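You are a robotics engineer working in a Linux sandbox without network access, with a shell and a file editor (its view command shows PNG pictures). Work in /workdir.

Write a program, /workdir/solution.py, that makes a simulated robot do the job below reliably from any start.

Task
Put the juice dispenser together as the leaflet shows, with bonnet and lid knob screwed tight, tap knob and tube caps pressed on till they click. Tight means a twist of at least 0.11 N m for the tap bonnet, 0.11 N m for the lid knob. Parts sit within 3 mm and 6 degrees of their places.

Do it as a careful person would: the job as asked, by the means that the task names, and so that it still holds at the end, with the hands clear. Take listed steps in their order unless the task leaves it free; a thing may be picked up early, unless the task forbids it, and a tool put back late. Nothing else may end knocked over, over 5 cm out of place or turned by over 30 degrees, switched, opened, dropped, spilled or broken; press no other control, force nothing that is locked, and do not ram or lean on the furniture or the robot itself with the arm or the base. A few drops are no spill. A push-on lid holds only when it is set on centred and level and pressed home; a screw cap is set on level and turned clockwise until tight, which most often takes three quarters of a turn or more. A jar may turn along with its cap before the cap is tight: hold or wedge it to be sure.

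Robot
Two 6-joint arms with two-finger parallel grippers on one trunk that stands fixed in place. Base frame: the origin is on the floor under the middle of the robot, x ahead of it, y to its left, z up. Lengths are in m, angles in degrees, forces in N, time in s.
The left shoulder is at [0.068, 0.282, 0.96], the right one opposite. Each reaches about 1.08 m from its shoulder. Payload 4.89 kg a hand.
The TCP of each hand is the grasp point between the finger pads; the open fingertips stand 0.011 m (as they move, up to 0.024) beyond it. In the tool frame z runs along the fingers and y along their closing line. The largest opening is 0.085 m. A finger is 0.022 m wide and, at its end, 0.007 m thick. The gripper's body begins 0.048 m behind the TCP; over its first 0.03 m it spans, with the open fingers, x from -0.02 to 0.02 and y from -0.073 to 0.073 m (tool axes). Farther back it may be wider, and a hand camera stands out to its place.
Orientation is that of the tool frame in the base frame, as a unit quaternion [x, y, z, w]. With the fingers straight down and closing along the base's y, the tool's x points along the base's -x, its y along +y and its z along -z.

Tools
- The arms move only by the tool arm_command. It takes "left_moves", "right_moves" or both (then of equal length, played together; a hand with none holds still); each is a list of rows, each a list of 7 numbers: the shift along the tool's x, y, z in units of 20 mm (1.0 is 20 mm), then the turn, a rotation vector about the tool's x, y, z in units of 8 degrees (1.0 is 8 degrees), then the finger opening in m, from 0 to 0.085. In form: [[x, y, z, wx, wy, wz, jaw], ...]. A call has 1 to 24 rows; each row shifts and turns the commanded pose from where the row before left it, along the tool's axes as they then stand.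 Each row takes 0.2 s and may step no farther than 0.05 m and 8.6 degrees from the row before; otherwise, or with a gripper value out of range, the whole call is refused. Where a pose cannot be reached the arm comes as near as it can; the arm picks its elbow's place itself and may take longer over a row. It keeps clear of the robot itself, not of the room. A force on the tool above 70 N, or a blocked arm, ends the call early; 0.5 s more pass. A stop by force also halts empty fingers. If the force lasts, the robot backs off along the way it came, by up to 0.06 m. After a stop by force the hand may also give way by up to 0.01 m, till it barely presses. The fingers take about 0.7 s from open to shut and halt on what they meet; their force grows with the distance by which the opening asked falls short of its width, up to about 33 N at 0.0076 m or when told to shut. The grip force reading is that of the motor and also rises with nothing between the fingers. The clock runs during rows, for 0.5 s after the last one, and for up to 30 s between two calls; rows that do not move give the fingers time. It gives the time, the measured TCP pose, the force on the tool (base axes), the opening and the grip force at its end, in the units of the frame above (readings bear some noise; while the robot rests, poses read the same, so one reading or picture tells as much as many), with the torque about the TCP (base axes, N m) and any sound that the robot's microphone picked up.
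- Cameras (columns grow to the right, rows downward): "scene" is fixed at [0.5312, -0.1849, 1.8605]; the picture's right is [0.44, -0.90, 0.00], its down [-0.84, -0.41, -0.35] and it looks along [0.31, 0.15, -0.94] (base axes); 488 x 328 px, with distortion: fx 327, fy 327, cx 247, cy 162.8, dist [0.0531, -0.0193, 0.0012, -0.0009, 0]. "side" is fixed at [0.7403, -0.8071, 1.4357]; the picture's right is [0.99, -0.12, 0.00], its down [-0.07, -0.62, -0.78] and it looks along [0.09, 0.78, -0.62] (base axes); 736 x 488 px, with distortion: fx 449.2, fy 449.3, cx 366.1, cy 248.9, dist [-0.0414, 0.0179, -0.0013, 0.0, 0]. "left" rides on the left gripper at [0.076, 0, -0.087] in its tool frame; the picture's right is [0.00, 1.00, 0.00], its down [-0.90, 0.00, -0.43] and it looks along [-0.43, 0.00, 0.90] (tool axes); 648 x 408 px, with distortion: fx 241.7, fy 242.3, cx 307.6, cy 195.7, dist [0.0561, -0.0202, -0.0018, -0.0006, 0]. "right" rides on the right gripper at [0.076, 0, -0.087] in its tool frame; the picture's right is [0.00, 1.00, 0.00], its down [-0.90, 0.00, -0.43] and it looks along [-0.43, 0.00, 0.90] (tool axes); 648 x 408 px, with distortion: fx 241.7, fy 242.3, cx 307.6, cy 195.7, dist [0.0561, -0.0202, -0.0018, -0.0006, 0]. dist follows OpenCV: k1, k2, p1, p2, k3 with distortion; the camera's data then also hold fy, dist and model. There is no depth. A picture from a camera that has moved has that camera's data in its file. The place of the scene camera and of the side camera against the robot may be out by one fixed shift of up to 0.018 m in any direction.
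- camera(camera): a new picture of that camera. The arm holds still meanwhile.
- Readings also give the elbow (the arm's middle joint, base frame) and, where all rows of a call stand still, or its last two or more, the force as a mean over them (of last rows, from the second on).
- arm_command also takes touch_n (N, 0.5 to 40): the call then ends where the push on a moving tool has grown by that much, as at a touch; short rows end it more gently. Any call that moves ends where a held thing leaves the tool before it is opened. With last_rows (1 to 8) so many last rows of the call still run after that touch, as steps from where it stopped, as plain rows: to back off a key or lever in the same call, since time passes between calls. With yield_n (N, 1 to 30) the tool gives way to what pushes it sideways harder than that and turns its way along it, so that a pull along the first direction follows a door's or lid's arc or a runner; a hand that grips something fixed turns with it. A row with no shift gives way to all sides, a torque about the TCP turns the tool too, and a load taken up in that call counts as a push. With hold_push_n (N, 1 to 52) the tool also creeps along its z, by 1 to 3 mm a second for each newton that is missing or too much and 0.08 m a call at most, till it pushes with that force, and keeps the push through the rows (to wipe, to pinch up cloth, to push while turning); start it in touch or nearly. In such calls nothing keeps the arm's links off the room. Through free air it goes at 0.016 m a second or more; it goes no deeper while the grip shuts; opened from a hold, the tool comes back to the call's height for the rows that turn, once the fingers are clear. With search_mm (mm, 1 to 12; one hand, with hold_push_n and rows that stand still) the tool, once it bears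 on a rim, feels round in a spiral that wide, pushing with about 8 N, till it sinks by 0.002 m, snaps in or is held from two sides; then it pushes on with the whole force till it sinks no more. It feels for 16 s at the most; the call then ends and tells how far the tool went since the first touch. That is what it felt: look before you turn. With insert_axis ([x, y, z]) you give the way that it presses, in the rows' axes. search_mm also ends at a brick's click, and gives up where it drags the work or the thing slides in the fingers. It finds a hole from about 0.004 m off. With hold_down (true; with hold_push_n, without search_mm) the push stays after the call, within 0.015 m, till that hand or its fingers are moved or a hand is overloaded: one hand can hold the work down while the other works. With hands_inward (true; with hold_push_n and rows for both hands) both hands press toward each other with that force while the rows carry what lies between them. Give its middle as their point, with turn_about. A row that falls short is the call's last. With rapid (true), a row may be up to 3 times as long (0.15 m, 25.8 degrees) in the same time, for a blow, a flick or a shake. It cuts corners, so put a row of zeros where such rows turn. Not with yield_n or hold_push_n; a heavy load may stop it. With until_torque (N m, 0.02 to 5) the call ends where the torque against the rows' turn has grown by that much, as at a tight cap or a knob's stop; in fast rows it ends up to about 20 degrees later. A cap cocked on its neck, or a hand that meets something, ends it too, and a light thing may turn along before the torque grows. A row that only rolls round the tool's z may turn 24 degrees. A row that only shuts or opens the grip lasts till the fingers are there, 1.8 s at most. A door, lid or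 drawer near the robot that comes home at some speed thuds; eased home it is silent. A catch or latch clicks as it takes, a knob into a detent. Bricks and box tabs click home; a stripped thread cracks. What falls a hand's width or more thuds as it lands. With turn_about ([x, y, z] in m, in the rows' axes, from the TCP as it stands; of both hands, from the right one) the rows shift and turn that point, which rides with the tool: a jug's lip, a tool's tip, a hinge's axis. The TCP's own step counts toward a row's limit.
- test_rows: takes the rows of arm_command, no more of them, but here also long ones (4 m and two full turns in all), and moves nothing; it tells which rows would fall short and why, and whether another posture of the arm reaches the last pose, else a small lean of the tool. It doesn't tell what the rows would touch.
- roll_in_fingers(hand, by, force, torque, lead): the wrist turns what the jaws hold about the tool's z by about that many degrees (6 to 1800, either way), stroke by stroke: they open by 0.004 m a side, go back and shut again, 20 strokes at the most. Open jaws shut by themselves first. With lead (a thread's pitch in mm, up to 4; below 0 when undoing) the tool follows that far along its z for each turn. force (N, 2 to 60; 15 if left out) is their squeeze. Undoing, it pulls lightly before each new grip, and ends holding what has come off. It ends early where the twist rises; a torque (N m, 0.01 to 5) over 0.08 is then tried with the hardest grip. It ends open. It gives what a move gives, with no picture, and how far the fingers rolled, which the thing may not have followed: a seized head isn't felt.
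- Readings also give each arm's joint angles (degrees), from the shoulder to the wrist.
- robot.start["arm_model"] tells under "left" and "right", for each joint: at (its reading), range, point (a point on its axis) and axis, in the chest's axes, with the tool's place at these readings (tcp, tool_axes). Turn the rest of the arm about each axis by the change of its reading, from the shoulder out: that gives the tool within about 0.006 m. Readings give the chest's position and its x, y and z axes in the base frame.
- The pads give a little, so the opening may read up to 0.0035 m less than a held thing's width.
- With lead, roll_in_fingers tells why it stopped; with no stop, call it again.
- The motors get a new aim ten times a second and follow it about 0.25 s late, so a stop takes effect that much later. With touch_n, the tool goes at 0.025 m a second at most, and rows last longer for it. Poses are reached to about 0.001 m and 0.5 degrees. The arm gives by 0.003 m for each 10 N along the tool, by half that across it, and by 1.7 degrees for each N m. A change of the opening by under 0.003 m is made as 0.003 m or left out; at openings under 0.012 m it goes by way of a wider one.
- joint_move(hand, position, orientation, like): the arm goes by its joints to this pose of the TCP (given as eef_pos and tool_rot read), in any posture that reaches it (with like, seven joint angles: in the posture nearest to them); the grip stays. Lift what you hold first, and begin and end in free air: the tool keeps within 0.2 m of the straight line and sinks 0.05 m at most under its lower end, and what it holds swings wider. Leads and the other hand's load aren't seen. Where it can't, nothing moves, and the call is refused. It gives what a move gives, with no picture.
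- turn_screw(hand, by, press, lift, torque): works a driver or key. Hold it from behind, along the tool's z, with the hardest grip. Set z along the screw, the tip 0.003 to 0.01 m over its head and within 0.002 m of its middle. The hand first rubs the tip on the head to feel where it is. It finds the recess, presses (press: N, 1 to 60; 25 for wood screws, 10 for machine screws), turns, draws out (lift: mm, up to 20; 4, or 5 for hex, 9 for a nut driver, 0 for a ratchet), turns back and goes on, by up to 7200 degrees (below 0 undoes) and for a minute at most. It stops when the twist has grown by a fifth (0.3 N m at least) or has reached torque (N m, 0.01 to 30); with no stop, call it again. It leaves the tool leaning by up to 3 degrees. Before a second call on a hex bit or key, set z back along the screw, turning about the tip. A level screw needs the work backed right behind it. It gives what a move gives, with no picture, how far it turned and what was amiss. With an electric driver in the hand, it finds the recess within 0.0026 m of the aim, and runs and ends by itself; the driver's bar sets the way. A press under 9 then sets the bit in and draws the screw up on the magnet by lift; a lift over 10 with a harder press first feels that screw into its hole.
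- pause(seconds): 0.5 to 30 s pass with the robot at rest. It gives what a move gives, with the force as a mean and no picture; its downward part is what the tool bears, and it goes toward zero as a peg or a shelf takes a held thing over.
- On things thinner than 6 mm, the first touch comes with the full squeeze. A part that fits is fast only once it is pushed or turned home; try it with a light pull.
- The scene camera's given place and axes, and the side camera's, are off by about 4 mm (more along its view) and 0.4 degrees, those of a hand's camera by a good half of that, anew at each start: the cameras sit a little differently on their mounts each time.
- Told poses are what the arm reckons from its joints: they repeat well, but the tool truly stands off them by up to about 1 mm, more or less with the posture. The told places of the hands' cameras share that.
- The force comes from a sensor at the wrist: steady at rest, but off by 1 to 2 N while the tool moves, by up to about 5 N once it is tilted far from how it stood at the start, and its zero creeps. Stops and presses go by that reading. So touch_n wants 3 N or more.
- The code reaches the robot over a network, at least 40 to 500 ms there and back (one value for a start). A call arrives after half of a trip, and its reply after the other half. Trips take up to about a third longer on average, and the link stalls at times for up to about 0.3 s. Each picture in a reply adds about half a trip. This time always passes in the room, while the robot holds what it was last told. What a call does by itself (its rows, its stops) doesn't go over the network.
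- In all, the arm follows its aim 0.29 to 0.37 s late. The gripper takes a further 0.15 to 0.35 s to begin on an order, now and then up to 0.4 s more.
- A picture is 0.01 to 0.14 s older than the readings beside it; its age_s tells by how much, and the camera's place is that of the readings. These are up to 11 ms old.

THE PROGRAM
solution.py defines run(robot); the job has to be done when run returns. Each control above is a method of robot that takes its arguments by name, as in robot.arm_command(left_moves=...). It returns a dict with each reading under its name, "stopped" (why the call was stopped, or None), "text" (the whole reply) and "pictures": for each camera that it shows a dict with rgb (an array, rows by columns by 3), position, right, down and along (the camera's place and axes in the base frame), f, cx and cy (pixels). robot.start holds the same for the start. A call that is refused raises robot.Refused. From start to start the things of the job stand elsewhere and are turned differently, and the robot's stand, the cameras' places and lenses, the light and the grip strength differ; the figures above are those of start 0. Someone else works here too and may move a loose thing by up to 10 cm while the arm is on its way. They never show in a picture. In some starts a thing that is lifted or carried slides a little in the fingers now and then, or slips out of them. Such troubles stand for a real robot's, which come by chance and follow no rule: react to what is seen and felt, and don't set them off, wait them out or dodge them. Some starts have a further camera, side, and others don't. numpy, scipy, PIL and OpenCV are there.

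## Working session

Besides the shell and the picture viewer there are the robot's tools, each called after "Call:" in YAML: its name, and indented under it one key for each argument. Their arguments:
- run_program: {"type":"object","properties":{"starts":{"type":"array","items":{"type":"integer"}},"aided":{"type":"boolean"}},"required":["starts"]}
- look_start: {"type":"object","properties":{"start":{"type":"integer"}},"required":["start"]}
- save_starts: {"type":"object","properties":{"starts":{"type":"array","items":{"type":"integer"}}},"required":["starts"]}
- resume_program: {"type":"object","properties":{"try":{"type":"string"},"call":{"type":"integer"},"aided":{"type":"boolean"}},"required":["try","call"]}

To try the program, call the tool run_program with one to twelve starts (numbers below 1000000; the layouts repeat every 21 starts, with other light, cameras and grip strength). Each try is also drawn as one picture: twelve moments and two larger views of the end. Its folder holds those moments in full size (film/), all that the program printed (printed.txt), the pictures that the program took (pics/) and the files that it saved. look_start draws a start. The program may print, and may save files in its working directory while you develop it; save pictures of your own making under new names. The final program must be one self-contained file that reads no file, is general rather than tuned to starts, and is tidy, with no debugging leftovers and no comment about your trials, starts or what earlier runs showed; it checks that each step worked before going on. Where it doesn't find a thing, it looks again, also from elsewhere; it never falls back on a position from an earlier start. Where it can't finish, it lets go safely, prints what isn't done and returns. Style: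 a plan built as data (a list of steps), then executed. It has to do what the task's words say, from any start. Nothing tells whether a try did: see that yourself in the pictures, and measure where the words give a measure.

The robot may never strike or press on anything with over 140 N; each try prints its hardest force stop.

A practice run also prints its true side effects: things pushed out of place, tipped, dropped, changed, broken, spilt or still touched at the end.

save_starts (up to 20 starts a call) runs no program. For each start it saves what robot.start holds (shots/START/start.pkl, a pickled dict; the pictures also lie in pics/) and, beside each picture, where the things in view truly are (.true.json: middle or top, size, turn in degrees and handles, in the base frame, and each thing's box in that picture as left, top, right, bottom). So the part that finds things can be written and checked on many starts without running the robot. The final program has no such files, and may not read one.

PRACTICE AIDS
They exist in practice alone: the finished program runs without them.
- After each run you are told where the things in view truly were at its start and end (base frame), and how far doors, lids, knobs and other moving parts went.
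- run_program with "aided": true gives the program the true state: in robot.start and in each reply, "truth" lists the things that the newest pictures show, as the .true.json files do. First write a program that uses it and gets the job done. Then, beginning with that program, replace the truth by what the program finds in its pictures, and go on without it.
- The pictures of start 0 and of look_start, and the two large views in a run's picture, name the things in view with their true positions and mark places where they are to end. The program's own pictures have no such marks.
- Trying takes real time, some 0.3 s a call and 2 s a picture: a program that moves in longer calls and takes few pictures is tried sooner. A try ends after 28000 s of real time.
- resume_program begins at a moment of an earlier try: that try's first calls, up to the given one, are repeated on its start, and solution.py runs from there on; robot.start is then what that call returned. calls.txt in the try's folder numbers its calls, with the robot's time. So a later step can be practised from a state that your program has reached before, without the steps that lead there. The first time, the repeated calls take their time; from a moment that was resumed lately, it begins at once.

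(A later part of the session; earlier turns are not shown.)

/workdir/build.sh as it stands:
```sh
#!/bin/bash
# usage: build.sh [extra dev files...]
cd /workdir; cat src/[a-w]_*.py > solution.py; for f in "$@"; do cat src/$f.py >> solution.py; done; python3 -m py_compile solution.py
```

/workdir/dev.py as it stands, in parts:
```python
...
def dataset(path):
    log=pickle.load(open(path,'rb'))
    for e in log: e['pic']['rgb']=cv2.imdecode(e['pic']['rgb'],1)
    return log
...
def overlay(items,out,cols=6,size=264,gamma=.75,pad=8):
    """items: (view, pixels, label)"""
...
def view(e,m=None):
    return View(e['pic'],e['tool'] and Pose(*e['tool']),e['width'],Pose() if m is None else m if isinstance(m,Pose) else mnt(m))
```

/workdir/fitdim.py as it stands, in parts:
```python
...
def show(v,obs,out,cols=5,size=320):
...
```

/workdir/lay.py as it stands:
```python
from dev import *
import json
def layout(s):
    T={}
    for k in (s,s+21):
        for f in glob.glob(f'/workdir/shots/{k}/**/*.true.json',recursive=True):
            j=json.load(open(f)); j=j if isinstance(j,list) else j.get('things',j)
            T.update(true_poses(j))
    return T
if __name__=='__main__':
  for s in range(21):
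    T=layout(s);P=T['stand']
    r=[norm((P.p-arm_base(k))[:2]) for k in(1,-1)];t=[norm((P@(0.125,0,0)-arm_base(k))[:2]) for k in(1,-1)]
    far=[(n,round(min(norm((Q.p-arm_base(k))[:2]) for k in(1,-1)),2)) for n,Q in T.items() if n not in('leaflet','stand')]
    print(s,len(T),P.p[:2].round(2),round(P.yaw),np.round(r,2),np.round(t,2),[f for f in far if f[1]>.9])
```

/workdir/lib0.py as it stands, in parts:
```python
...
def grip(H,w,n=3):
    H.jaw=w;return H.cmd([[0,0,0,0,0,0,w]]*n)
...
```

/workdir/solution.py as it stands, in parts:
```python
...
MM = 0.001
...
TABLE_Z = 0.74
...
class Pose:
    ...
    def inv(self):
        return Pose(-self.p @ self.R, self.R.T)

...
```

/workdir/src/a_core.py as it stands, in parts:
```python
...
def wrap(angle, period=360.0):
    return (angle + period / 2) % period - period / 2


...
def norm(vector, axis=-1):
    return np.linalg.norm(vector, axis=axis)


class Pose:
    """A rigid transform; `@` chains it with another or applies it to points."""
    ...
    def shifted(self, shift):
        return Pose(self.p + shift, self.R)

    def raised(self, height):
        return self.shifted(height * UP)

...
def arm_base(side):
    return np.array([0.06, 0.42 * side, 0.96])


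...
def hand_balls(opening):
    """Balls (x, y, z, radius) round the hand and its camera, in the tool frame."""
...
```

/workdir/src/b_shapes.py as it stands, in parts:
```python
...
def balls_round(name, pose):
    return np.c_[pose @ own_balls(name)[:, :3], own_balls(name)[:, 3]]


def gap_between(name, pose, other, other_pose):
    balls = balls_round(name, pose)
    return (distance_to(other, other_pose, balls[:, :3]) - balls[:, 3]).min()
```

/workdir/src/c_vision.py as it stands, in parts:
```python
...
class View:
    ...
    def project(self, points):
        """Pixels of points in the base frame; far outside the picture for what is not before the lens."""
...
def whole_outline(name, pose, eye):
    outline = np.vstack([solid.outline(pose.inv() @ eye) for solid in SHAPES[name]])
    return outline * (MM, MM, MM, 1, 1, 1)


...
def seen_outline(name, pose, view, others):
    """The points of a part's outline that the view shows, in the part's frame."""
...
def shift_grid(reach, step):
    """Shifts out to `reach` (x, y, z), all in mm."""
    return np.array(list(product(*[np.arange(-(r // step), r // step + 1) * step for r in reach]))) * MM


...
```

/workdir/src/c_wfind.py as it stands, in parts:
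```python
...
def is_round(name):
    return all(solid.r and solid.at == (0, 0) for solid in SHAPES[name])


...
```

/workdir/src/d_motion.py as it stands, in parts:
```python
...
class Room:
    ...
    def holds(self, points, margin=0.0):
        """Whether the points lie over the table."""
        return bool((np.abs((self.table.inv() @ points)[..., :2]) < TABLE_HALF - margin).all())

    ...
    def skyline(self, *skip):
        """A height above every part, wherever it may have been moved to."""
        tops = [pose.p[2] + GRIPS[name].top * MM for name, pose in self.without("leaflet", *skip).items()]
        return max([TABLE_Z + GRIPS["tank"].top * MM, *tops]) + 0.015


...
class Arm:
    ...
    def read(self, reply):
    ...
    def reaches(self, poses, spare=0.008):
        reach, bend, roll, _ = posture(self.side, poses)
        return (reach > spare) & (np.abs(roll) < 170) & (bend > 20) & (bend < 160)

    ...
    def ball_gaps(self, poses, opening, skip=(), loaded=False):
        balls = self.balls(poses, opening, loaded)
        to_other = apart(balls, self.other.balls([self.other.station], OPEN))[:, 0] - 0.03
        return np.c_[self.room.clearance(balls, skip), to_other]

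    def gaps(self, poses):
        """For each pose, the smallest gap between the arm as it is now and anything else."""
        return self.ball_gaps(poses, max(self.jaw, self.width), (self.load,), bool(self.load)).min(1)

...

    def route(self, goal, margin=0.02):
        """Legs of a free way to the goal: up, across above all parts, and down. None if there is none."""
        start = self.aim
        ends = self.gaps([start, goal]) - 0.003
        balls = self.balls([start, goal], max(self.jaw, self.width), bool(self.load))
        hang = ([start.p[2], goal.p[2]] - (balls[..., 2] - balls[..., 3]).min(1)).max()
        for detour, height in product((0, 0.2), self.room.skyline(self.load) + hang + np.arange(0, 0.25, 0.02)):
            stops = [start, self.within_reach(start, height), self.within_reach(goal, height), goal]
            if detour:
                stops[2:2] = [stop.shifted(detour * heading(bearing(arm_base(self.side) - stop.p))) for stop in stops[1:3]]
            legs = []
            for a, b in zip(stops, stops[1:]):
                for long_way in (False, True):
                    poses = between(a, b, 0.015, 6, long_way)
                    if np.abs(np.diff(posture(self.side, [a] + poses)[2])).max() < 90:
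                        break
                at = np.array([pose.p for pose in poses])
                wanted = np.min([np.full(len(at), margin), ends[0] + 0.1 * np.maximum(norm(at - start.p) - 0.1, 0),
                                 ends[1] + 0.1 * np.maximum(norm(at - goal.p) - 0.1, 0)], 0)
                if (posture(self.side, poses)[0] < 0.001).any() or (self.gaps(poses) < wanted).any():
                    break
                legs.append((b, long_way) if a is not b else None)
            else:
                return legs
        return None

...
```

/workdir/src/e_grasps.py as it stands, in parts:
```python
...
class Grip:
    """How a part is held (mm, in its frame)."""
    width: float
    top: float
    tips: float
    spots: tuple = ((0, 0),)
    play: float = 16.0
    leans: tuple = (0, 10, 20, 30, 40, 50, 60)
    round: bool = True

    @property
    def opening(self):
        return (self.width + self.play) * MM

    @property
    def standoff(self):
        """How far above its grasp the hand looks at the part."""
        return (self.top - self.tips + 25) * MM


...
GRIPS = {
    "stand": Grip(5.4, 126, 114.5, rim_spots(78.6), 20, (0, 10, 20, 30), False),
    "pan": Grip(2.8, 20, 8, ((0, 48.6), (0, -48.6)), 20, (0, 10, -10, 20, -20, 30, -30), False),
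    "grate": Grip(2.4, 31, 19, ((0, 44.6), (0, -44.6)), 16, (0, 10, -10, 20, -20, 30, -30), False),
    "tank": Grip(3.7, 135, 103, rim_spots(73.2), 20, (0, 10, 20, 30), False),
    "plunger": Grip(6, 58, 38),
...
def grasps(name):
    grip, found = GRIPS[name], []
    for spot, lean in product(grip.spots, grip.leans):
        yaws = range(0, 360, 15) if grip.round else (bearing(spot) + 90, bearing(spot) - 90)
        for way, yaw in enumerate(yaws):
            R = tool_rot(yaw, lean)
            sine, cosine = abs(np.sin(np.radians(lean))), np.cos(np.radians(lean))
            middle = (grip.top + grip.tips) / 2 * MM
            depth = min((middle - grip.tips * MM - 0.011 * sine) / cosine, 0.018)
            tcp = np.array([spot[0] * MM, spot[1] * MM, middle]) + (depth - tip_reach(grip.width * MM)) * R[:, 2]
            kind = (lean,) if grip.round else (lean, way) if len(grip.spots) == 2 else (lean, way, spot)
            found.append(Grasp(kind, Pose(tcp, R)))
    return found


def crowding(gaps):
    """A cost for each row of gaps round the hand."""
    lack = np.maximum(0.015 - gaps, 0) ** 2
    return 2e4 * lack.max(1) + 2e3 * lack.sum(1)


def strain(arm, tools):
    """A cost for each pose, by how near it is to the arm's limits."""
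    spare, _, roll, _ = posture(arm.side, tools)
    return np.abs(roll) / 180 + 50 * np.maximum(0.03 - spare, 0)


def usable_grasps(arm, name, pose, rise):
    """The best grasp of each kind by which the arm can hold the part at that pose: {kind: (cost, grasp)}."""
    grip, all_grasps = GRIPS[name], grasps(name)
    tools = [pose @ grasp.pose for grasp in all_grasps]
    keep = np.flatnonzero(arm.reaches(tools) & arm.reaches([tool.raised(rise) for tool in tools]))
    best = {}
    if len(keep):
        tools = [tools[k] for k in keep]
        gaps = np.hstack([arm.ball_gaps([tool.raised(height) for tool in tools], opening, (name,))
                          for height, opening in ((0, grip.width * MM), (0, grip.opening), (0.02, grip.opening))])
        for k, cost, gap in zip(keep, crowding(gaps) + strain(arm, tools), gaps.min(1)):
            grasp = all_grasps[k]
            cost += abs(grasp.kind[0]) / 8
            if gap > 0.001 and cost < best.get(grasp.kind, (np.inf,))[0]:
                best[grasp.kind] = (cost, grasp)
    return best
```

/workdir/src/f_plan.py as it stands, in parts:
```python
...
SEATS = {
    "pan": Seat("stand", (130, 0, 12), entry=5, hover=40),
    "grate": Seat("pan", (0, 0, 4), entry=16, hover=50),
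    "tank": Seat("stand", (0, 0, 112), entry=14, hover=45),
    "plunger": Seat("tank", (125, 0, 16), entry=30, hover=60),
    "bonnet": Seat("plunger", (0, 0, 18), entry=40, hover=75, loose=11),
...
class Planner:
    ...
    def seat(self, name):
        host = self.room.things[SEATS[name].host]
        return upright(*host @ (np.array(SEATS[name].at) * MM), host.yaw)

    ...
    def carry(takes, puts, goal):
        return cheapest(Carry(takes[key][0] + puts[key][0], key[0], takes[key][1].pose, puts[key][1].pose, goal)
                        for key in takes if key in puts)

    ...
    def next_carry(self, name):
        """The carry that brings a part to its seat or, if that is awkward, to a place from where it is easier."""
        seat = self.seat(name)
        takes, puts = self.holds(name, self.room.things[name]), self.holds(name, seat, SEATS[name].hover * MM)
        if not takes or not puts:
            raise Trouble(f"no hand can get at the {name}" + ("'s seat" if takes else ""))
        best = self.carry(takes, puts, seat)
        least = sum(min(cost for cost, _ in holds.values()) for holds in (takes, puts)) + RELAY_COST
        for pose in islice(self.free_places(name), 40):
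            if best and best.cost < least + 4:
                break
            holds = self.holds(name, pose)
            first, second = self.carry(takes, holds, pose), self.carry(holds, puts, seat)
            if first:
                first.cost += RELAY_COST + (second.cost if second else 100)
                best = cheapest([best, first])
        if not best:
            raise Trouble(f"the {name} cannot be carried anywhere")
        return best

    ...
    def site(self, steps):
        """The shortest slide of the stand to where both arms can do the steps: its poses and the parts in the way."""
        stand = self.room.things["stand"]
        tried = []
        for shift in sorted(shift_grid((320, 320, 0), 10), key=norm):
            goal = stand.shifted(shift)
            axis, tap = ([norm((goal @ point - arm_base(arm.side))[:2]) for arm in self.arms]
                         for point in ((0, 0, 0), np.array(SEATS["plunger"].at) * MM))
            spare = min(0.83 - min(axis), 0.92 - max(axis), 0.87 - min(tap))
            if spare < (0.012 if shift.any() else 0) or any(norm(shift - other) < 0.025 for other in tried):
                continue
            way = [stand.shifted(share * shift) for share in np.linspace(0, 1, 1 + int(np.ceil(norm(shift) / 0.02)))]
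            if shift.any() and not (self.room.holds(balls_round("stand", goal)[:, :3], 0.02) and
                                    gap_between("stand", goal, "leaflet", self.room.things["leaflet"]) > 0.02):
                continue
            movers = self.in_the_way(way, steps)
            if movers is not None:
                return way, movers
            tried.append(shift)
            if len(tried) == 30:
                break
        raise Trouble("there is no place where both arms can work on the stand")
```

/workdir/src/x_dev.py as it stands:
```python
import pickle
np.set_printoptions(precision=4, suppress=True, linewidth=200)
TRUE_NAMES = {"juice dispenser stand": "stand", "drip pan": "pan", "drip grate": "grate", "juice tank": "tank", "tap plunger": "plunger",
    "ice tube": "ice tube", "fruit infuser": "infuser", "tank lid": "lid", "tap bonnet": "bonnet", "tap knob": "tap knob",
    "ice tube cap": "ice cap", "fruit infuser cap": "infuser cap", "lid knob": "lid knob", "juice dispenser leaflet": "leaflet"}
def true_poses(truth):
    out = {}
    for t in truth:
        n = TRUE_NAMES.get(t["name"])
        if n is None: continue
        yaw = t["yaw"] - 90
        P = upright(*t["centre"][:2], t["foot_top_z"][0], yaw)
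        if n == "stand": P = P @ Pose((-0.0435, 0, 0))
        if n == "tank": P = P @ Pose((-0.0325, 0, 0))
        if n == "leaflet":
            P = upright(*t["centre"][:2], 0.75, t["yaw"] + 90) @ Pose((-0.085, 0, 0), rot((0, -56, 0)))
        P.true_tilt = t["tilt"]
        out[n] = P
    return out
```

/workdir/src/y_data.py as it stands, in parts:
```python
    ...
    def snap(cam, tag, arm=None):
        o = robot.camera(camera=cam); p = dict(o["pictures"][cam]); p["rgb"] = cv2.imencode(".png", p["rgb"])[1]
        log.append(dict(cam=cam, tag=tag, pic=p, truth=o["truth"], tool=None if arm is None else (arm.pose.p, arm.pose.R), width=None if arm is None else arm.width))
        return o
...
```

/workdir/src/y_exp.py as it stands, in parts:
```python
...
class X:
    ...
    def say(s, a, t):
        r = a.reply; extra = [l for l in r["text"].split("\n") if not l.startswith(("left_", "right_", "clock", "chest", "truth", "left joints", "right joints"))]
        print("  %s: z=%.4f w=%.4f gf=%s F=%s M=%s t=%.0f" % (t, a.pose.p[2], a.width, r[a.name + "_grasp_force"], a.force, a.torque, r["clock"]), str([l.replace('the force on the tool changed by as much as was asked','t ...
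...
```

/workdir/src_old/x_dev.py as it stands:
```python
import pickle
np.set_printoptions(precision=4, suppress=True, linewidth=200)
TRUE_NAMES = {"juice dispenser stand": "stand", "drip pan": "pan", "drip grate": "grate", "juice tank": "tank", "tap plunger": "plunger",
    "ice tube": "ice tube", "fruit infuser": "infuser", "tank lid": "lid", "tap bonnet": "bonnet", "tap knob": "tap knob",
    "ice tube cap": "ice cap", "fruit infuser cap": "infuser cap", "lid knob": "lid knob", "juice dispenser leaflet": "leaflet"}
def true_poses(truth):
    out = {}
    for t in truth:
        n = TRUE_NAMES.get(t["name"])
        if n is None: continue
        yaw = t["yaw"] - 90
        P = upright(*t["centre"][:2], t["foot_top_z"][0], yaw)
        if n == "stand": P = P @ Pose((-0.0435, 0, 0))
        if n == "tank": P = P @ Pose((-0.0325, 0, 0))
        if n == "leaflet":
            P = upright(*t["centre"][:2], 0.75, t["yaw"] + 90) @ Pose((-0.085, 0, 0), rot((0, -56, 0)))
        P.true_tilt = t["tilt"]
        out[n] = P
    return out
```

```bash
cd /workdir && python3 - <<'E'
s=open('src/e_grasps.py').read()
s=s.replace("leans: tuple = (0, 10, 20, 30, 40, 50, 60)","lean: int = 60")
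s=s.replace("20, (0, 10, 20, 30), False","20, 30, False").replace("(0, 10, -10, 20, -20, 30, -30)","30")
s=s.replace("product(grip.spots, grip.leans)","product(grip.spots, sorted(range(-grip.lean, grip.lean + 1, 10), key=abs))")
s=s.replace('''        gaps = np.hstack([arm.ball_gaps([tool.raised(height) for tool in tools], opening, (name,))
                          for height, opening in ((0, grip.width * MM), (0, grip.opening), (0.02, grip.opening))])
        for k, cost, gap in zip(keep, crowding(gaps) + strain(arm, tools), gaps.min(1)):
            grasp = all_grasps[k]
            cost += abs(grasp.kind[0]) / 8
''','''        gaps = np.min([arm.ball_gaps([tool.raised(height) for tool in tools], opening, (name, "table"))
                       for height, opening in [(0, grip.width * MM), *product((0, 0.025, 0.06), [grip.opening])]], 0)
        for k, tool, cost, gap in zip(keep, tools, crowding(gaps) + strain(arm, tools), gaps.min(1)):
            grasp = all_grasps[k]
            cost += (180 - tool.tilt) / 8
''')
s=s.replace('''    keep = np.flatnonzero(arm.reaches(tools) & arm.reaches([tool.raised(rise) for tool in tools]))
''','''    hand = hand_balls(grip.width * MM)
    over_table = [((tool @ hand[:, :3])[:, 2] - hand[:, 3]).min() > TABLE_Z + 0.001 for tool in tools]
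    keep = np.flatnonzero(arm.reaches(tools) & arm.reaches([tool.raised(rise) for tool in tools]) & over_table)
''')
s=s.replace("2e3 * lack.sum(1)","4e3 * lack.sum(1)")
open('src/e_grasps.py','w').write(s)
s=open('src/f_plan.py').read()
s=s.replace('''        best = self.carry(takes, puts, seat)
''','''        puts = {key: (cost + (grasp.kind[0] / 8) ** 2, grasp) for key, (cost, grasp) in puts.items()}
        best = self.carry(takes, puts, seat)
''')
i=s.index('        tried = []');j=s.index('            movers = self.in_the_way')
s=s[:i]+'''        shifts, tried = shift_grid((320, 320, 0), 10), []
        axis, tap = (np.sort([norm((stand @ point + shifts - arm_base(arm.side))[:, :2]) for arm in self.arms], 0)
                     for point in ((0, 0, 0), np.array(SEATS["plunger"].at) * MM))
        stretch = np.max([axis[0] - 0.83, axis[1] - 0.92, tap[0] - 0.87], 0)
        cost = 0.5 * norm(shifts) + 0.02 * shifts.any(1) + 1.5 * np.maximum(stretch, 0)
        for k in np.argsort(cost):
            shift, goal = shifts[k], stand.shifted(shifts[k])
            if stretch[k] > 0.04 or any(norm(shift - other) < 0.025 for other in tried):
                continue
            way = [stand.shifted(share * shift) for share in np.linspace(0, 1, 1 + int(np.ceil(norm(shift) / 0.02)))]
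            if shift.any() and not (self.room.holds(balls_round("stand", goal)[:, :3], 0.015) and
                                    gap_between("stand", goal, "leaflet", self.room.things["leaflet"]) > 0.02):
                continue
'''+s[j:]
open('src/f_plan.py','w').write(s)
s=open('src/d_motion.py').read()
s=s.replace("def route(self, goal, margin=0.02):","def route(self, goal):")
s=s.replace("""        for detour, height in product((0, 0.2), self.room.skyline(self.load) + hang + np.arange(0, 0.25, 0.02)):
""","""        heights = self.room.skyline(self.load) + hang + np.arange(0, 0.25, 0.02)
        for margin, detour, height in product((0.02, 0.005), (0, 0.2), heights):
""")
open('src/d_motion.py','w').write(s)
E
cat > src/z_log.py <<'E'
import time, builtins, traceback
_T = {}; _RAW = {}; _LOG = open("log.txt", "w"); _SNAP = []; _N = [0, 0, 0.0]
def _log(*a): print("[%d p%d %.0f]" % tuple(_N), *a, file=_LOG, flush=True)
def _upd(o):
    for t in o.get("truth", []): _RAW[TRUE_NAMES.get(t["name"])] = t
    _T.update(true_poses(o.get("truth", [])))
def _err(n, P):
    if n not in _T: return "at %s tilt %.1f" % (P.p.round(4), P.tilt)
    t = _RAW[n]; c = P @ ({"stand": .0435, "tank": .0325}.get(n, 0), 0, {"tap knob": .013, "lid knob": .0145, "lid": .019}.get(n, GRIPS[n].top * MM / 2))
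    return "err %s%s tilt %.1f/%s" % (((c - t["centre"]) / MM).round(1), "" if is_round(n) else " yaw %.1f" % wrap(P.yaw - _T[n].yaw, 180), P.tilt, t["tilt"])
class _Bot:
    def __init__(s, r): s.r = r; s.start = r.start; s.Refused = r.Refused; _upd(r.start)
    def __getattr__(s, k):
        def f(**kw):
            o = getattr(s.r, k)(**kw); _upd(o); _N[0] += 1; _N[1] += k == "camera"; _N[2] = o.get("clock", 0)
            if k == "camera":
                p = dict(o["pictures"][kw["camera"]]); p["rgb"] = cv2.imencode(".webp", p["rgb"], [cv2.IMWRITE_WEBP_QUALITY, 101])[1]
                a = {a.name: a for a in _JOB[0].arms}.get(kw["camera"]); R = _JOB[0].room
                _SNAP.append(dict(cam=kw["camera"], pic=p, truth=list(_RAW.values()), tool=a and (a.pose.p, a.pose.R), width=a and a.width, tag=str(_JOB[0].todo[0]),
                    things={n: (P.p, P.R) for n, P in R.things.items()}, hosts=dict(R.hosts), table=R.table and (R.table.p, R.table.R), load=a and a.load, mount=a and a.mount and (a.mount.p, a.mount.R),
                    by=[f.name for f in traceback.extract_stack()[-6:-1]]))
            for l in o["text"].split("\n"):
                if l.startswith("heard") or "short" in l and not l.startswith("truth"): _log("    TEXT", l[:200])
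            if o.get("stopped") and "as much as was asked" not in o["stopped"]: _log("    STOP", o["stopped"][:150])
            return o
        return f
_JOB = []
def _wrap(cls, name, say):
    f = getattr(cls, name)
    def g(s, *a, **k):
        try: r = f(s, *a, **k)
        except Trouble as e:
            if not getattr(e, "seen", 0): e.seen = 1; _log("TROUBLE in", name, e, "support %.2f" % _SUP[0])
            raise
        m = say(s, r, *a)
        if m: _log(m)
        return r
    setattr(cls, name, g)
_SUP = [0]; _fo = fit_outline
def fit_outline(*a):
    r = _fo(*a); _SUP[0] = np.concatenate(r[1]).mean(); return r
def _rel(n):
    if n not in _T or n not in SEATS: return ""
    h = SEATS[n].host; Q = _T[h].inv() @ _T[n]
    return "true off %s yaw %.0f tilt %s" % ((Q.p / MM - SEATS[n].at).round(1), 0 if is_round(n) else wrap(Q.yaw, 180), _RAW[n]["tilt"])
_PECK = []
_wrap(Job, "__init__", lambda s, r, *a: _JOB.append(s))
_wrap(Job, "spot", lambda s, r, v, n, *a: "    spot %s %.2f moved %.1f %s" % (n, _SUP[0], r / MM, _err(n, s.room.things[n])))
_wrap(Job, "spot_load", lambda s, r, a, v: "    load %s %.2f slide %.1f %s" % (a.load, _SUP[0], r / MM, _err(a.load, s.room.things[a.load])))
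_wrap(Job, "pick", lambda s, r, n, c: "  picked %s %s lean %.0f cost %.0f goal %s" % (n, c.arm.name, 180 - c.put.tilt, c.cost, c.goal.p.round(3)))
_wrap(Job, "survey", lambda s, r: "SURVEY " + "; ".join("%s %s" % (n, _err(n, P)) for n, P in s.room.things.items() if n != "leaflet" and (n not in _T or norm(P.p - _T[n].p) > .003)))
_wrap(Chart, "find", lambda s, r, n, *a: "    find %s %.2f" % (n, r[1]) if r[1] < 0.58 else None)
_wrap(Arm, "feel", lambda s, r, g, f: _PECK.append(round((s.pose.p - g.p)[2] / MM - 6, 1)) if f == 3 else None)
_wrap(Job, "insert", lambda s, r, a: "  PECKS %s %d %s" % (a.load, len(_PECK), [float(_PECK.pop(0)) for _ in list(_PECK)]))
_wrap(Job, "check_seat", lambda s, r, a, n, *h: "    seat %s %s" % (n, ((s.planner.seat(n).inv() @ s.room.things[n]).p / MM).round(1)))
_wrap(Job, "clear_hands", lambda s, r: None)
_wrap(Planner, "site", lambda s, r, st: "  site %s %s" % ((r[0][-1].p - r[0][0].p).round(2), r[1]))
_wrap(Arm, "send", lambda s, r, rows: "      f %.1f tq %.2f z %.4f %s" % (s.force[2], s.torque[2], s.pose.p[2], r and r[:20]) if s.jaw == 0 and _JOB[0].todo and _JOB[0].todo[0].action in ("screw", "press") and (abs(s.force[2]) > 2.5 or r) else None)
for _a in ("position", "place", "screw", "press", "straighten"): _wrap(Job, _a, lambda s, r, st: "DONE %s %s" % (st, _rel(st.part)))
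_run = run
def run(robot):
    t = time.time()
    try: _run(_Bot(robot))
    except Exception: _log("CRASH", traceback.format_exc())
    for n in SEATS:
        if _T: _log("END", n, _rel(n))
    _log("FINISHED", len(_JOB[0].todo), "left; real %.0f s" % (time.time() - t))
    pickle.dump(_SNAP, open("snap.pkl", "wb"))
E
./build.sh x_dev z_log; export OMP_NUM_THREADS=1; WHY=1 timeout 570 python3 mock.py "[0,4,17,6,15,16,1,14]" | cut -c1-330
```

```text
0 34s no-stroke(lid knob@[ 0.82 -0.08]) no-pressing(press the infuser cap@[0.82 0.07]) no-pressing(press the ice cap@[ 0.82 -0.05]) site[-0.08  0.11]['tank', 'tap knob'] *tank:L0/0 *tnob:L0/0 site[0. 0.][] ppan:R5/0 gate:R5/0 tank:L1/0 pger:R2/0 bnet:L4/0 scr87 tnob:L1/0 iube:L17/20 iser:L7/10 icap:L6/0 icap:L6/0 *llid:R10/0 lli
4 23s no-pressing(press the tap knob@[0.74 0.08]) no-pressing(press the tap knob@[0.75 0.11]) no-pressing(press the tap knob@[0.76 0.14]) no-pressing(press the tap knob@[0.73 0.05]) no-pressing(press the tap knob@[0.71 0.03]) site[-0.19  0.07]['pan', 'tank', 'bonnet'] *ppan:R0/0 *tank:L0/0 *bnet:R0/0 site[0. 0.][] ppan:R9/10 gat
17 21s site[0. 0.][] ppan:R5/0 gate:R5/0 tank:R1/0 *pger:L19/40 pger:L2/0 bnet:L5/0 scr87 tnob:R1/0 iube:R7/0 *iser:L16/10 iser:R7/0 *icap:L12/0 icap:R6/0 *icap:L12/0 icap:R6/0 llid:R0/0 lnob:R7/10 scr120
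6 28s no-pressing(press the ice cap@[ 0.82 -0.09]) site[-0.04  0.01][] site[0. 0.][] ppan:R5/0 gate:R5/0 tank:L0/0 *pger:L18/40 pger:R2/0 bnet:L5/0 scr84 tnob:L1/0 iube:R17/20 *iser:L13/0 iser:R7/0 icap:L12/10 icap:R10/10 llid:R0/0 lnob:R0/0 scr120
15 41s no-stroke(lid knob@[0.79 0.03]) no-stroke(lid knob@[0.8  0.06]) no-pressing(press the ice cap@[ 0.8  -0.05]) site[-0.03  0.08]['infuser cap'] *icap:L0/0 site[0. 0.][] ppan:R5/0 gate:R5/0 tank:L11/20 pger:R2/0 bnet:L4/0 scr87 tnob:L1/0 *iube:L26/50 iube:L7/0 iser:L9/10 icap:L6/0 icap:L6/0 *llid:R10/0 llid:L4/10 *lnob:R6/0 
16 22s site[-0.1   0.06]['ice cap'] *icap:L0/0 site[0. 0.][] ppan:R5/0 gate:R5/0 *tank:L13/20 tank:L1/0 pger:R2/0 bnet:L8/10 scr87 tnob:R1/0 *iube:L13/0 iube:R7/0 iser:R7/10 *icap:L12/0 icap:R6/0 *icap:L15/0 icap:R9/0 llid:R0/0 lnob:R0/0 scr120
1 11s site[-0.02  0.02][] site[0. 0.][] ppan:R6/0 gate:R6/0 tank:R0/0 pger:R5/10 bnet:R5/0 scr45 tnob:R1/0 iube:R8/10 iser:R7/0 *icap:L16/10 icap:R8/0 *icap:L16/0 icap:R10/10 llid:R0/0 lnob:R0/0 scr120
14 19s no-pressing(press the tap knob@[0.72 0.06]) no-pressing(press the tap knob@[0.73 0.09]) no-pressing(press the tap knob@[0.7  0.03]) no-pressing(press the tap knob@[ 0.71 -0.02]) no-pressing(press the tap knob@[0.74 0.12]) site[-0.09  0.05]['bonnet', 'tap knob'] *bnet:L0/0 *tnob:R0/0 site[0. 0.][] ppan:R5/0 gate:R6/0 tank:
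```

Call:
run_program:
  starts: [66,67]
  aided: true

```text
start 66: the program ran to its end; ended at 883 s after 506 calls; force stops 0; side effects: none; picture: runs/024_start66/film.png
truly, at the start (base frame, m): juice dispenser stand middle [0.795, 0.14, 0.803], turned -73.0 degrees; drip pan middle [0.909, -0.278, 0.75], turned 129.0 degrees; drip grate middle [0.698, -0.102, 0.756], turned 109.0 degrees; juice tank middle [0.805, 0.352, 0.807], turned -80.0 degrees; tap plunger middle [0.622, 0.389, 0.769], turned -119.0 degrees; ice tube middle [0.723, 0.662, 0.796], turned 56.0 degrees; fruit infuser middle [1.011, 0.412, 0.796], turned 33.0 degrees; tank lid middle [0.868, -0.081, 0.759], turned -117.0 degrees; tap bonnet middle [0.588, 0.441, 0.748], turned 86.0 degrees; tap knob middle [0.673, 0.479, 0.753], turned 53.0 degrees; ice tube cap middle [0.821, 0.582, 0.747], turned 131.0 degrees; fruit infuser cap middle [0.564, 0.609, 0.747], turned 144.0 degrees; lid knob middle [0.766, -0.252, 0.754], turned -93.0 degrees
truly, at the end (base frame, m): juice dispenser stand middle [0.758, 0.123, 0.803], turned -73.0 degrees; drip pan middle [0.675, 0.097, 0.762], turned 107.0 degrees; drip grate middle [0.675, 0.097, 0.771], turned 108.0 degrees; juice tank middle [0.768, 0.128, 0.919], turned -76.0 degrees; tap plunger middle [0.678, 0.106, 0.897], turned -146.0 degrees; ice tube middle [0.723, 0.662, 0.796], turned 56.0 degrees; fruit infuser middle [1.011, 0.412, 0.796], turned 33.0 degrees; tank lid middle [0.868, -0.081, 0.759], turned -117.0 degrees; tap bonnet middle [0.678, 0.106, 0.894], turned 46.0 degrees; tap knob middle [0.678, 0.106, 0.93], turned 5.0 degrees; ice tube cap middle [0.821, 0.582, 0.747], turned 131.0 degrees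; fruit infuser cap middle [0.564, 0.609, 0.747], turned 144.0 degrees; lid knob middle [0.766, -0.252, 0.754], turned -93.0 degrees
Trying to place the tank: the tank is not where it was
Trying to press the tap knob: the tap knob is not where it was
Trying to press the tap knob: the stand is not to be seen
Trying to press the tap knob: the stand is not to be seen
Trying to press the tap knob: the stand is not to be seen
Trying to press the tap knob: the stand is not to be seen
Not done: press the tap knob, straighten the tank, place the ice tube, place the infuser, place the ice cap, press the ice cap, place the infuser cap, press the infuser cap, place the lid, place the lid knob, screw the lid knob

start 67: the program ran to its end; ended at 500 s after 276 calls; force stops 0; side effects: none; picture: runs/024_start67/film.png
truly, at the start (base frame, m): juice dispenser stand middle [0.951, 0.032, 0.803], turned 92.0 degrees; drip pan middle [0.671, 0.019, 0.75], turned 107.0 degrees; drip grate middle [0.76, -0.365, 0.756], turned -80.0 degrees; juice tank middle [0.954, 0.249, 0.807], turned 94.0 degrees; tap plunger middle [0.696, -0.218, 0.769], turned -168.0 degrees; ice tube middle [0.797, 0.321, 0.796], turned 166.0 degrees; fruit infuser middle [0.725, 0.369, 0.796], turned -58.0 degrees; tank lid middle [0.884, -0.204, 0.759], turned -86.0 degrees; tap bonnet middle [0.763, 0.051, 0.748], turned 65.0 degrees; tap knob middle [0.884, 0.46, 0.753], turned 116.0 degrees; ice tube cap middle [0.678, 0.522, 0.747], turned -18.0 degrees; fruit infuser cap middle [0.807, 0.404, 0.747], turned 176.0 degrees; lid knob middle [0.743, -0.12, 0.754], turned 179.0 degrees
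truly, at the end (base frame, m): juice dispenser stand middle [0.762, 0.101, 0.803], turned 89.0 degrees; drip pan middle [0.851, 0.025, 0.764], turned -105.0 degrees; drip grate middle [0.76, -0.365, 0.756], turned -80.0 degrees; juice tank middle [0.995, 0.344, 0.807], turned 137.0 degrees; tap plunger middle [0.696, -0.218, 0.769], turned -168.0 degrees; ice tube middle [0.797, 0.321, 0.796], turned 166.0 degrees; fruit infuser middle [0.725, 0.369, 0.796], turned -58.0 degrees; tank lid middle [0.884, -0.204, 0.759], turned -86.0 degrees; tap bonnet middle [0.673, -0.085, 0.748], turned 49.0 degrees; tap knob middle [0.884, 0.46, 0.753], turned 116.0 degrees; ice tube cap middle [0.678, 0.522, 0.747], turned -18.0 degrees; fruit infuser cap middle [0.807, 0.404, 0.747], turned 176.0 degrees; lid knob middle [0.743, -0.12, 0.754], turned 179.0 degrees
Trying to place the pan: the right arm was stopped on its way: stopped in row 22 (right hand): the held thing left the tool; the commanded pose is now the measured one
Trying to place the pan: the pan is not to be seen
Trying to place the pan: the pan is not to be seen
Trying to place the pan: the pan is not to be seen
Trying to place the pan: the pan is not to be seen
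Not done: place the pan, place the grate, place the tank, place the plunger, place the bonnet, screw the bonnet, place the tap knob, press the tap knob, straighten the tank, place the ice tube, place the infuser, place the ice cap, press the ice cap, place the infuser cap, press the infuser cap, place the lid, place the lid knob, screw the lid knob
```

```bash
cd /workdir
cut -c1-150 runs/024_start66/log.txt | awk '!/ f -?[0-9]/ || NR%4==0' | head -150; cut -c1-150 runs/024_start67/log.txt | head -50
```

```text
[40 p13 0] SURVEY 
[40 p13 0]   site [-0.04 -0.02  0.  ] []
[45 p14 0]     spot stand 0.68 moved 1.0 err [0.3 1.2 0.8] yaw -0.6 tilt 0.0/0
[53 p15 0]     spot stand 0.68 moved 4.4 err [0.1 1.9 0.8] yaw -0.6 tilt 0.0/0
[53 p15 0]   site [0. 0. 0.] []
[53 p15 0] DONE position the stand 
[59 p16 0]     spot pan 0.90 moved 0.3 err [ 0.2  0.2 -0. ] yaw 0.3 tilt 0.0/0
[65 p17 0]     load pan 0.85 slide -0.0 err [ 0.1  1.3 -0.1] yaw 0.3 tilt 0.4/0
[65 p17 0]   picked pan right lean 0 cost 5 goal [0.675 0.1   0.753]
[70 p18 0]     load pan 0.88 slide 0.0 err [0.8 1.  0.5] yaw 0.3 tilt 0.3/0
[70 p18 0]     spot stand 0.83 moved 0.9 err [0.7 0.9 0.6] yaw -0.3 tilt 0.0/0
[74 p18 143]   PECKS pan 1 [-0.4]
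[78 p19 0]     spot stand 0.81 moved 0.5 err [0.7 0.6 0.3] yaw -0.3 tilt 0.0/0
[78 p19 0]     spot pan 0.92 moved 0.4 err [0.6 0.5 0.3] yaw -0.1 tilt 0.2/0
[78 p19 0]     seat pan [-0.1 -0.7  0. ]
[78 p19 0] DONE place the pan true off [-0.1 -1.3 -0. ] yaw 0 tilt 0
[84 p20 0]     spot grate 0.73 moved 0.5 err [ 0.1  0.7 -0.9] yaw -0.3 tilt 0.0/0
[90 p21 0]     load grate 0.83 slide -0.0 err [ 0.7  0.6 -0.5] yaw 0.1 tilt 0.2/0
[90 p21 0]   picked grate right lean 0 cost 5 goal [0.676 0.099 0.756]
[95 p22 0]     load grate 0.86 slide 0.5 err [-0.1  0.1  0.1] yaw 0.6 tilt 0.8/0
[95 p22 0]     spot stand 0.66 moved 2.0 err [-1.3  0.2  0.2] yaw -0.3 tilt 0.0/0
[95 p22 0]     spot pan 0.60 moved 0.4 err [-1.3 -0.2  0.3] yaw 1.7 tilt 0.0/0
[120 p22 207]   PECKS grate 8 [14.5, 12.7, 13.9, 13.9, 14.7, 13.4, 14.2, -1.0]
[124 p23 0]     spot stand 0.88 moved 2.4 err [ 0.9  1.1 -0. ] yaw -0.3 tilt 0.0/0
[124 p23 0]     spot grate 0.85 moved 1.1 err [ 0.4  0.9 -0.2] yaw -0.1 tilt 0.2/0
[124 p23 0]     seat grate [0.7 0.6 0.3]
[124 p23 0] DONE place the grate true off [0. 0. 0.] yaw 1 tilt 0
[130 p24 0] TROUBLE in spot the tank is not where it was support 0.12
[170 p36 0] SURVEY 
[175 p37 0]     spot tank 0.74 moved 0.6 err [0.3 1.3 1.9] yaw -0.6 tilt 0.0/0
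[181 p38 0]     load tank 0.68 slide -0.1 err [-0.1  0.6  1.6] yaw -0.6 tilt 0.3/0
[181 p38 0]   picked tank left lean 0 cost 0 goal [0.8   0.135 0.853]
[185 p39 0]     load tank 0.65 slide 0.2 err [-0.   0.8  1.6] yaw -0.4 tilt 0.6/1
[185 p39 0]     spot stand 0.56 moved 0.6 err [0.1 1.5 0.9] yaw -0.6 tilt 0.0/0
[189 p39 324]   PECKS tank 1 [0.2]
[193 p40 0]     spot stand 0.62 moved 0.1 err [0.  1.7 1. ] yaw -0.7 tilt 0.0/0
[193 p40 0]     spot tank 0.69 moved 0.2 err [-0.1  1.4  1.7] yaw -0.4 tilt 0.1/0
[193 p40 0]     seat tank [-0.2  0.5  0.2]
[193 p40 0] DONE place the tank true off [-0.4  0.3 -0. ] yaw 0 tilt 0
[198 p41 0]     spot plunger 0.67 moved 0.6 err [0.7 1.2 0.1] tilt 0.0/0
[204 p42 0]     load plunger 0.45 slide -0.5 err [0.9 1.  0.4] tilt 0.4/0
[204 p42 0]   picked plunger left lean 0 cost 2 goal [0.68  0.1   0.869]
[209 p43 0]     load plunger 0.70 slide 0.5 err [0.4 0.9 0.3] tilt 0.3/0
[209 p43 0]     spot tank 0.71 moved 0.7 err [0.6 1.4 1.8] yaw -0.4 tilt 0.1/0
[213 p43 369]   PECKS plunger 1 [-0.8]
[217 p44 0]     spot tank 0.68 moved 0.3 err [0.3 1.3 2. ] yaw -0.4 tilt 0.1/0
[217 p44 0]     spot plunger 0.78 moved 0.1 err [0.3 0.6 0.5] tilt 0.5/0
[217 p44 0]     seat plunger [ 0.5  0.2 -1. ]
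[217 p44 0] DONE place the plunger true off [ 0.2 -1.2  0. ] yaw 0 tilt 0
[223 p45 0]     spot bonnet 0.77 moved 0.5 err [0.7 0.4 0.2] tilt 0.0/0
[229 p46 0]     load bonnet 0.76 slide -0.9 err [0.  0.2 0.9] tilt 0.7/0
[229 p46 0]   picked bonnet left lean 0 cost 5 goal [0.68  0.1   0.887]
[234 p47 0]     load bonnet 0.75 slide 0.5 err [0.2 0.4 1. ] tilt 1.1/0
[234 p47 0]     spot tank 0.65 moved 0.3 err [0.  1.3 1.9] yaw -0.4 tilt 0.1/0
[234 p47 0]     spot plunger 0.67 moved 0.1 err [0.4 0.6 1.4] tilt 0.3/0
[238 p47 416]   PECKS bonnet 1 [-5.3]
[242 p48 0]     spot tank 0.46 moved 1.7 err [ 0.4 -0.2  1.8] yaw -1.0 tilt 0.1/0
[242 p48 0]     spot bonnet 0.92 moved 1.8 err [-0.5  1.1  2.8] tilt 0.1/0
[242 p48 0]     seat bonnet [ 1.  -0.2  7.5]
[242 p48 0] DONE place the bonnet true off [0. 0. 6.] yaw 0 tilt 0
[247 p49 0]     spot tank 0.74 moved 0.8 err [0.3 0.3 1.9] yaw -0.5 tilt 0.1/0
[247 p49 0]     spot bonnet 0.91 moved 0.1 err [-0.3  0.7  2.8] tilt 0.1/0
[247 p49 0]     seat bonnet [ 1.  -0.2  7.5]
[262 p49 462]       f 4.0 tq 0.04 z 0.9149 None
[292 p49 528]     STOP stopped in row 7 (left hand): the torque grew by the amount asked; the commanded pose is now the measured one
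[299 p49 539]       f 2.9 tq 0.22 z 0.9158 None
[306 p50 0]     spot tank 0.70 moved 1.7 err [0.4 0.6 1.9] yaw -1.0 tilt 0.1/0
[306 p50 0]     spot bonnet 0.80 moved 1.1 err [0.4 1.7 0.5] tilt 0.6/0
[306 p50 0]     seat bonnet [-0.2  0.6 -0.9]
[306 p50 0] DONE screw the bonnet true off [0. 0. 0.] yaw 0 tilt 0
[312 p51 0]     spot tap knob 0.74 moved 0.7 err [ 0.3  0.8 -0. ] tilt 0.0/0
[318 p52 0]     load tap knob 0.67 slide -1.0 err [0.2 0.8 0.6] tilt 1.0/0
[318 p52 0]   picked tap knob left lean 0 cost 1 goal [0.68  0.101 0.917]
[323 p53 0]     load tap knob 0.58 slide -0.0 err [-0.   0.6  1.2] tilt 1.5/0
[323 p53 0]     spot tank 0.71 moved 0.3 err [0.1 0.2 1.8] yaw -0.2 tilt 0.1/0
[323 p53 0]     spot plunger 0.75 moved 0.0 err [0.3 0.9 1.3] tilt 0.2/0
[327 p53 589]   PECKS tap knob 1 [0.4]
[331 p54 0]     spot tank 0.66 moved 0.1 err [0.1 0.2 1.8] yaw -0.4 tilt 0.1/0
[331 p54 0]     spot tap knob 0.70 moved 0.3 err [-0.5  1.2  1.6] tilt 0.2/0
[331 p54 0]     seat tap knob [-0.3  0.1  1.3]
[331 p54 0] DONE place the tap knob true off [0. 0. 1.] yaw 0 tilt 0
[337 p55 0]     spot tank 0.62 moved 0.6 err [0.1 0.7 1.3] yaw -0.5 tilt 0.1/0
[346 p56 0]     spot tank 0.49 moved 2.7 err [0.6 2.4 0.4] yaw -2.1 tilt 0.1/0
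[346 p56 0] TROUBLE in spot the tap knob is not where it was support 0.33
[391 p68 0]     find stand 0.26
[391 p68 0] TROUBLE in survey the stand is not to be seen support 0.22
[429 p80 0]     find stand 0.27
[429 p80 0] TROUBLE in survey the stand is not to be seen support 0.19
[467 p92 0]     find stand 0.26
[467 p92 0] TROUBLE in survey the stand is not to be seen support 0.16
[505 p104 0]     find stand 0.31
[505 p104 0] TROUBLE in survey the stand is not to be seen support 0.15
[506 p104 883] END pan true off [ 0.5  0.6 -0. ] yaw 0 tilt 0
[506 p104 883] END grate true off [0. 0. 0.] yaw 1 tilt 0
[506 p104 883] END tank true off [ 0.  -0.2 -0. ] yaw -3 tilt 0
[506 p104 883] END plunger true off [ 0.1 -0.4  0. ] yaw 0 tilt 0
[506 p104 883] END bonnet true off [0. 0. 0.] yaw 0 tilt 0
[506 p104 883] END tap knob true off [0. 0. 1.] yaw 0 tilt 0
[506 p104 883] END ice tube true off [ -53. -495. -116.] yaw 0 tilt 0
[506 p104 883] END infuser true off [-272.  -252.8 -116. ] yaw 0 tilt 0
[506 p104 883] END ice cap true off [ 126.   -11.5 -103. ] yaw 0 tilt 0
[506 p104 883] END infuser cap true off [-408.7 -267.6 -103. ] yaw 0 tilt 0
[506 p104 883] END lid true off [ -14.  227. -239.] yaw 0 tilt 0
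[506 p104 883] END lid knob true off [ 13.3 198.7 -26. ] yaw 0 tilt 0
[506 p104 883] FINISHED 11 left; real 1381 s
[40 p13 0] SURVEY 
[40 p13 0]   site [-0.19  0.07  0.  ] ['tank', 'pan', 'bonnet']
[45 p14 0]     spot tank 0.70 moved 0.2 err [-0.2 -0.4  0.7] yaw -0.3 tilt 0.0/0
[51 p15 0]     load tank 0.65 slide 1.0 err [ 0.3 -0.3 -0.2] yaw 0.4 tilt 0.5/1
[51 p15 0]   picked tank left lean 0 cost 0 goal [0.974 0.321 0.74 ]
[63 p16 0]     spot pan 0.79 moved 0.9 err [ 1.1  0.  -0.8] yaw 0.1 tilt 0.0/0
[69 p17 0]     load pan 0.84 slide -0.5 err [ 0.9 -0.1  0.1] yaw -0.0 tilt 0.1/0
[69 p17 0]   picked pan right lean 0 cost 0 goal [ 0.726 -0.546  0.74 ]
[82 p18 0]     spot bonnet 0.82 moved 0.4 err [ 0.8 -0.4 -0.3] tilt 0.0/0
[88 p19 0]     load bonnet 0.83 slide -0.5 err [ 0.8 -0.2 -0.1] tilt 0.4/0
[88 p19 0]   picked bonnet left lean 0 cost 0 goal [ 0.673 -0.085  0.74 ]
[99 p20 0]     spot stand 0.73 moved 0.4 err [ 0.4 -0.2  0.1] yaw 0.2 tilt 0.0/0
[107 p21 0]     spot stand 0.65 moved 2.0 err [0.5 0.2 0. ] yaw 0.5 tilt 0.0/0
[107 p21 0]   site [0. 0. 0.] []
[107 p21 0] DONE position the stand 
[112 p22 0]     spot pan 0.80 moved 0.8 err [ 0.7  0.4 -0.3] yaw 0.2 tilt 0.0/0
[118 p23 0]     load pan 0.82 slide 0.5 err [ 0.5  0.2 -0.2] yaw 0.1 tilt 0.5/0
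[118 p23 0]   picked pan right lean 10 cost 9 goal [0.849 0.1   0.752]
[120 p23 245]     TEXT heard: thud
[120 p23 245]     STOP stopped in row 22 (right hand): the held thing left the tool; the commanded pose is now the measured one
[120 p23 245] TROUBLE in place the right arm was stopped on its way: stopped in row 22 (right hand): the held thing left the tool; the commanded pose 
[161 p35 0]     find pan 0.26
[161 p35 0] TROUBLE in survey the pan is not to be seen support 0.24
[199 p47 0]     find pan 0.32
[199 p47 0] TROUBLE in survey the pan is not to be seen support 0.28
[237 p59 0]     find pan 0.11
[237 p59 0] TROUBLE in survey the pan is not to be seen support 0.22
[275 p71 0]     find pan 0.25
[275 p71 0] TROUBLE in survey the pan is not to be seen support 0.22
[276 p71 500] END pan true off [  3.8 -74.4  -7. ] yaw -14 tilt 9
[276 p71 500] END grate true off [-13.  400.3  -9. ] yaw 25 tilt 0
[276 p71 500] END tank true off [ 250.5  222.9 -112. ] yaw 48 tilt 0
[276 p71 500] END plunger true off [-707.4 -164.6  -16. ] yaw 0 tilt 0
[276 p71 500] END bonnet true off [134.9  -5.2 -18. ] yaw 0 tilt 0
[276 p71 500] END tap knob true off [ 624.1 -324.9  -48. ] yaw 0 tilt 0
[276 p71 500] END ice tube true off [-119.4  163.1   -4. ] yaw 0 tilt 0
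[276 p71 500] END infuser true off [-133.4  178.5   -4. ] yaw 0 tilt 0
[276 p71 500] END ice cap true off [ 166.2  164.1 -103. ] yaw 0 tilt 0
[276 p71 500] END infuser cap true off [ -88.1   13.8 -103. ] yaw 0 tilt 0
[276 p71 500] END lid true off [-444.  -292.6 -127. ] yaw 0 tilt 0
[276 p71 500] END lid knob true off [134.8 -93.6 -26. ] yaw 0 tilt 0
[276 p71 500] FINISHED 18 left; real 811 s
```

```bash
cd /workdir && cat >> dev.py <<'E'
def snaps(run):
    L=dataset(glob.glob(f'/workdir/runs/{run}*/snap.pkl')[-1] if not os.path.exists(f'/workdir/runs/{run}/snap.pkl') else f'/workdir/runs/{run}/snap.pkl')
    for e in L:
        e['things']={n:Pose(*p) for n,p in e['things'].items()}
        m=[x['mount'] for x in L if x['cam']==e['cam'] and x['mount']];e['m']=Pose(*m[0]) if m else None
    return [None]+L
E
cat > show.py <<'E'
# show.py run pic:name[:after] ...  overlay of the believed outline
from dev import *
it=[]
for a in sys.argv[1:]:
    if ':' not in a: L=snaps(a);continue
    k,n,*r=a.split(':');e=L[int(k)];v=view(e,e['m']);T=L[int(k)+1]['things'] if r==['a'] else true_poses(e['truth']) if r==['t'] else e['things']
    if n=='': it.append((v,np.array([[120,0],[528,408.]]),a));continue
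    P=T[n];o=seen_outline(n,P,v,{m:p for m,p in e['things'].items() if m!=n})
    if len(o)<2: o=whole_outline(n,P,v.pose.p)
    it.append((v,v.project(P@o[:,:3]),a))
overlay(it,'v/a.png',cols=min(4,len(it)),size=380,pad=25)
E
sed -n 114,121p runs/024_start67/calls.txt; python3 -c "
from dev import *
L=snaps('024_start66')
for k in (13,15,19,22,23,24,25): print(k,true_poses(L[k]['truth'])['tank'].p,true_poses(L[k]['truth'])['tank'].yaw)
"; python3 show.py 024_start66 22:stand:a 22:pan:a 24:tank "56:tap knob" 56:tank:a 48:tank:a 48:bonnet:a 024_start67 32:pan:t; ls -la runs/024_start66
```

```text
114 233.9 s arm_command
115 235.5 s arm_command
116 236.7 s arm_command
117 237.8 s pause
118 237.8 s camera
119 239.4 s arm_command
120 244.6 s arm_command
121 245.5 s arm_command
13 [0.837  0.3576 0.74  ] -170.0
15 [0.837  0.3576 0.74  ] -170.0
19 [0.837  0.3576 0.74  ] -170.0
22 [0.837  0.3576 0.74  ] -170.0
23 [0.837  0.3576 0.74  ] -170.0
24 [0.913  0.3406 0.74  ] -170.0
25 [0.913  0.3406 0.74  ] -170.0
total 24152
drwxr-xr-x  4 agent agent     4096 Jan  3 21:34 .
drwxr-xr-x 33 agent agent     4096 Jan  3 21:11 ..
-rw-r--r--  1 agent agent    10839 Jan  1  1970 calls.txt
drwxr-xr-x  2 agent agent     4096 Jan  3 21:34 film
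-rw-r--r--  1 agent agent  1625475 Jan  1  1970 film.png
-rw-r--r--  1 agent agent     7419 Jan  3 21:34 log.txt
drwxr-xr-x  2 agent agent    12288 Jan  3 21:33 pics
-rw-r--r--  1 agent agent      578 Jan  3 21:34 printed.txt
-rw-r--r--  1 agent agent 22972351 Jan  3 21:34 snap.pkl
-rw-r--r--  1 agent agent    81232 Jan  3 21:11 solution.py
```

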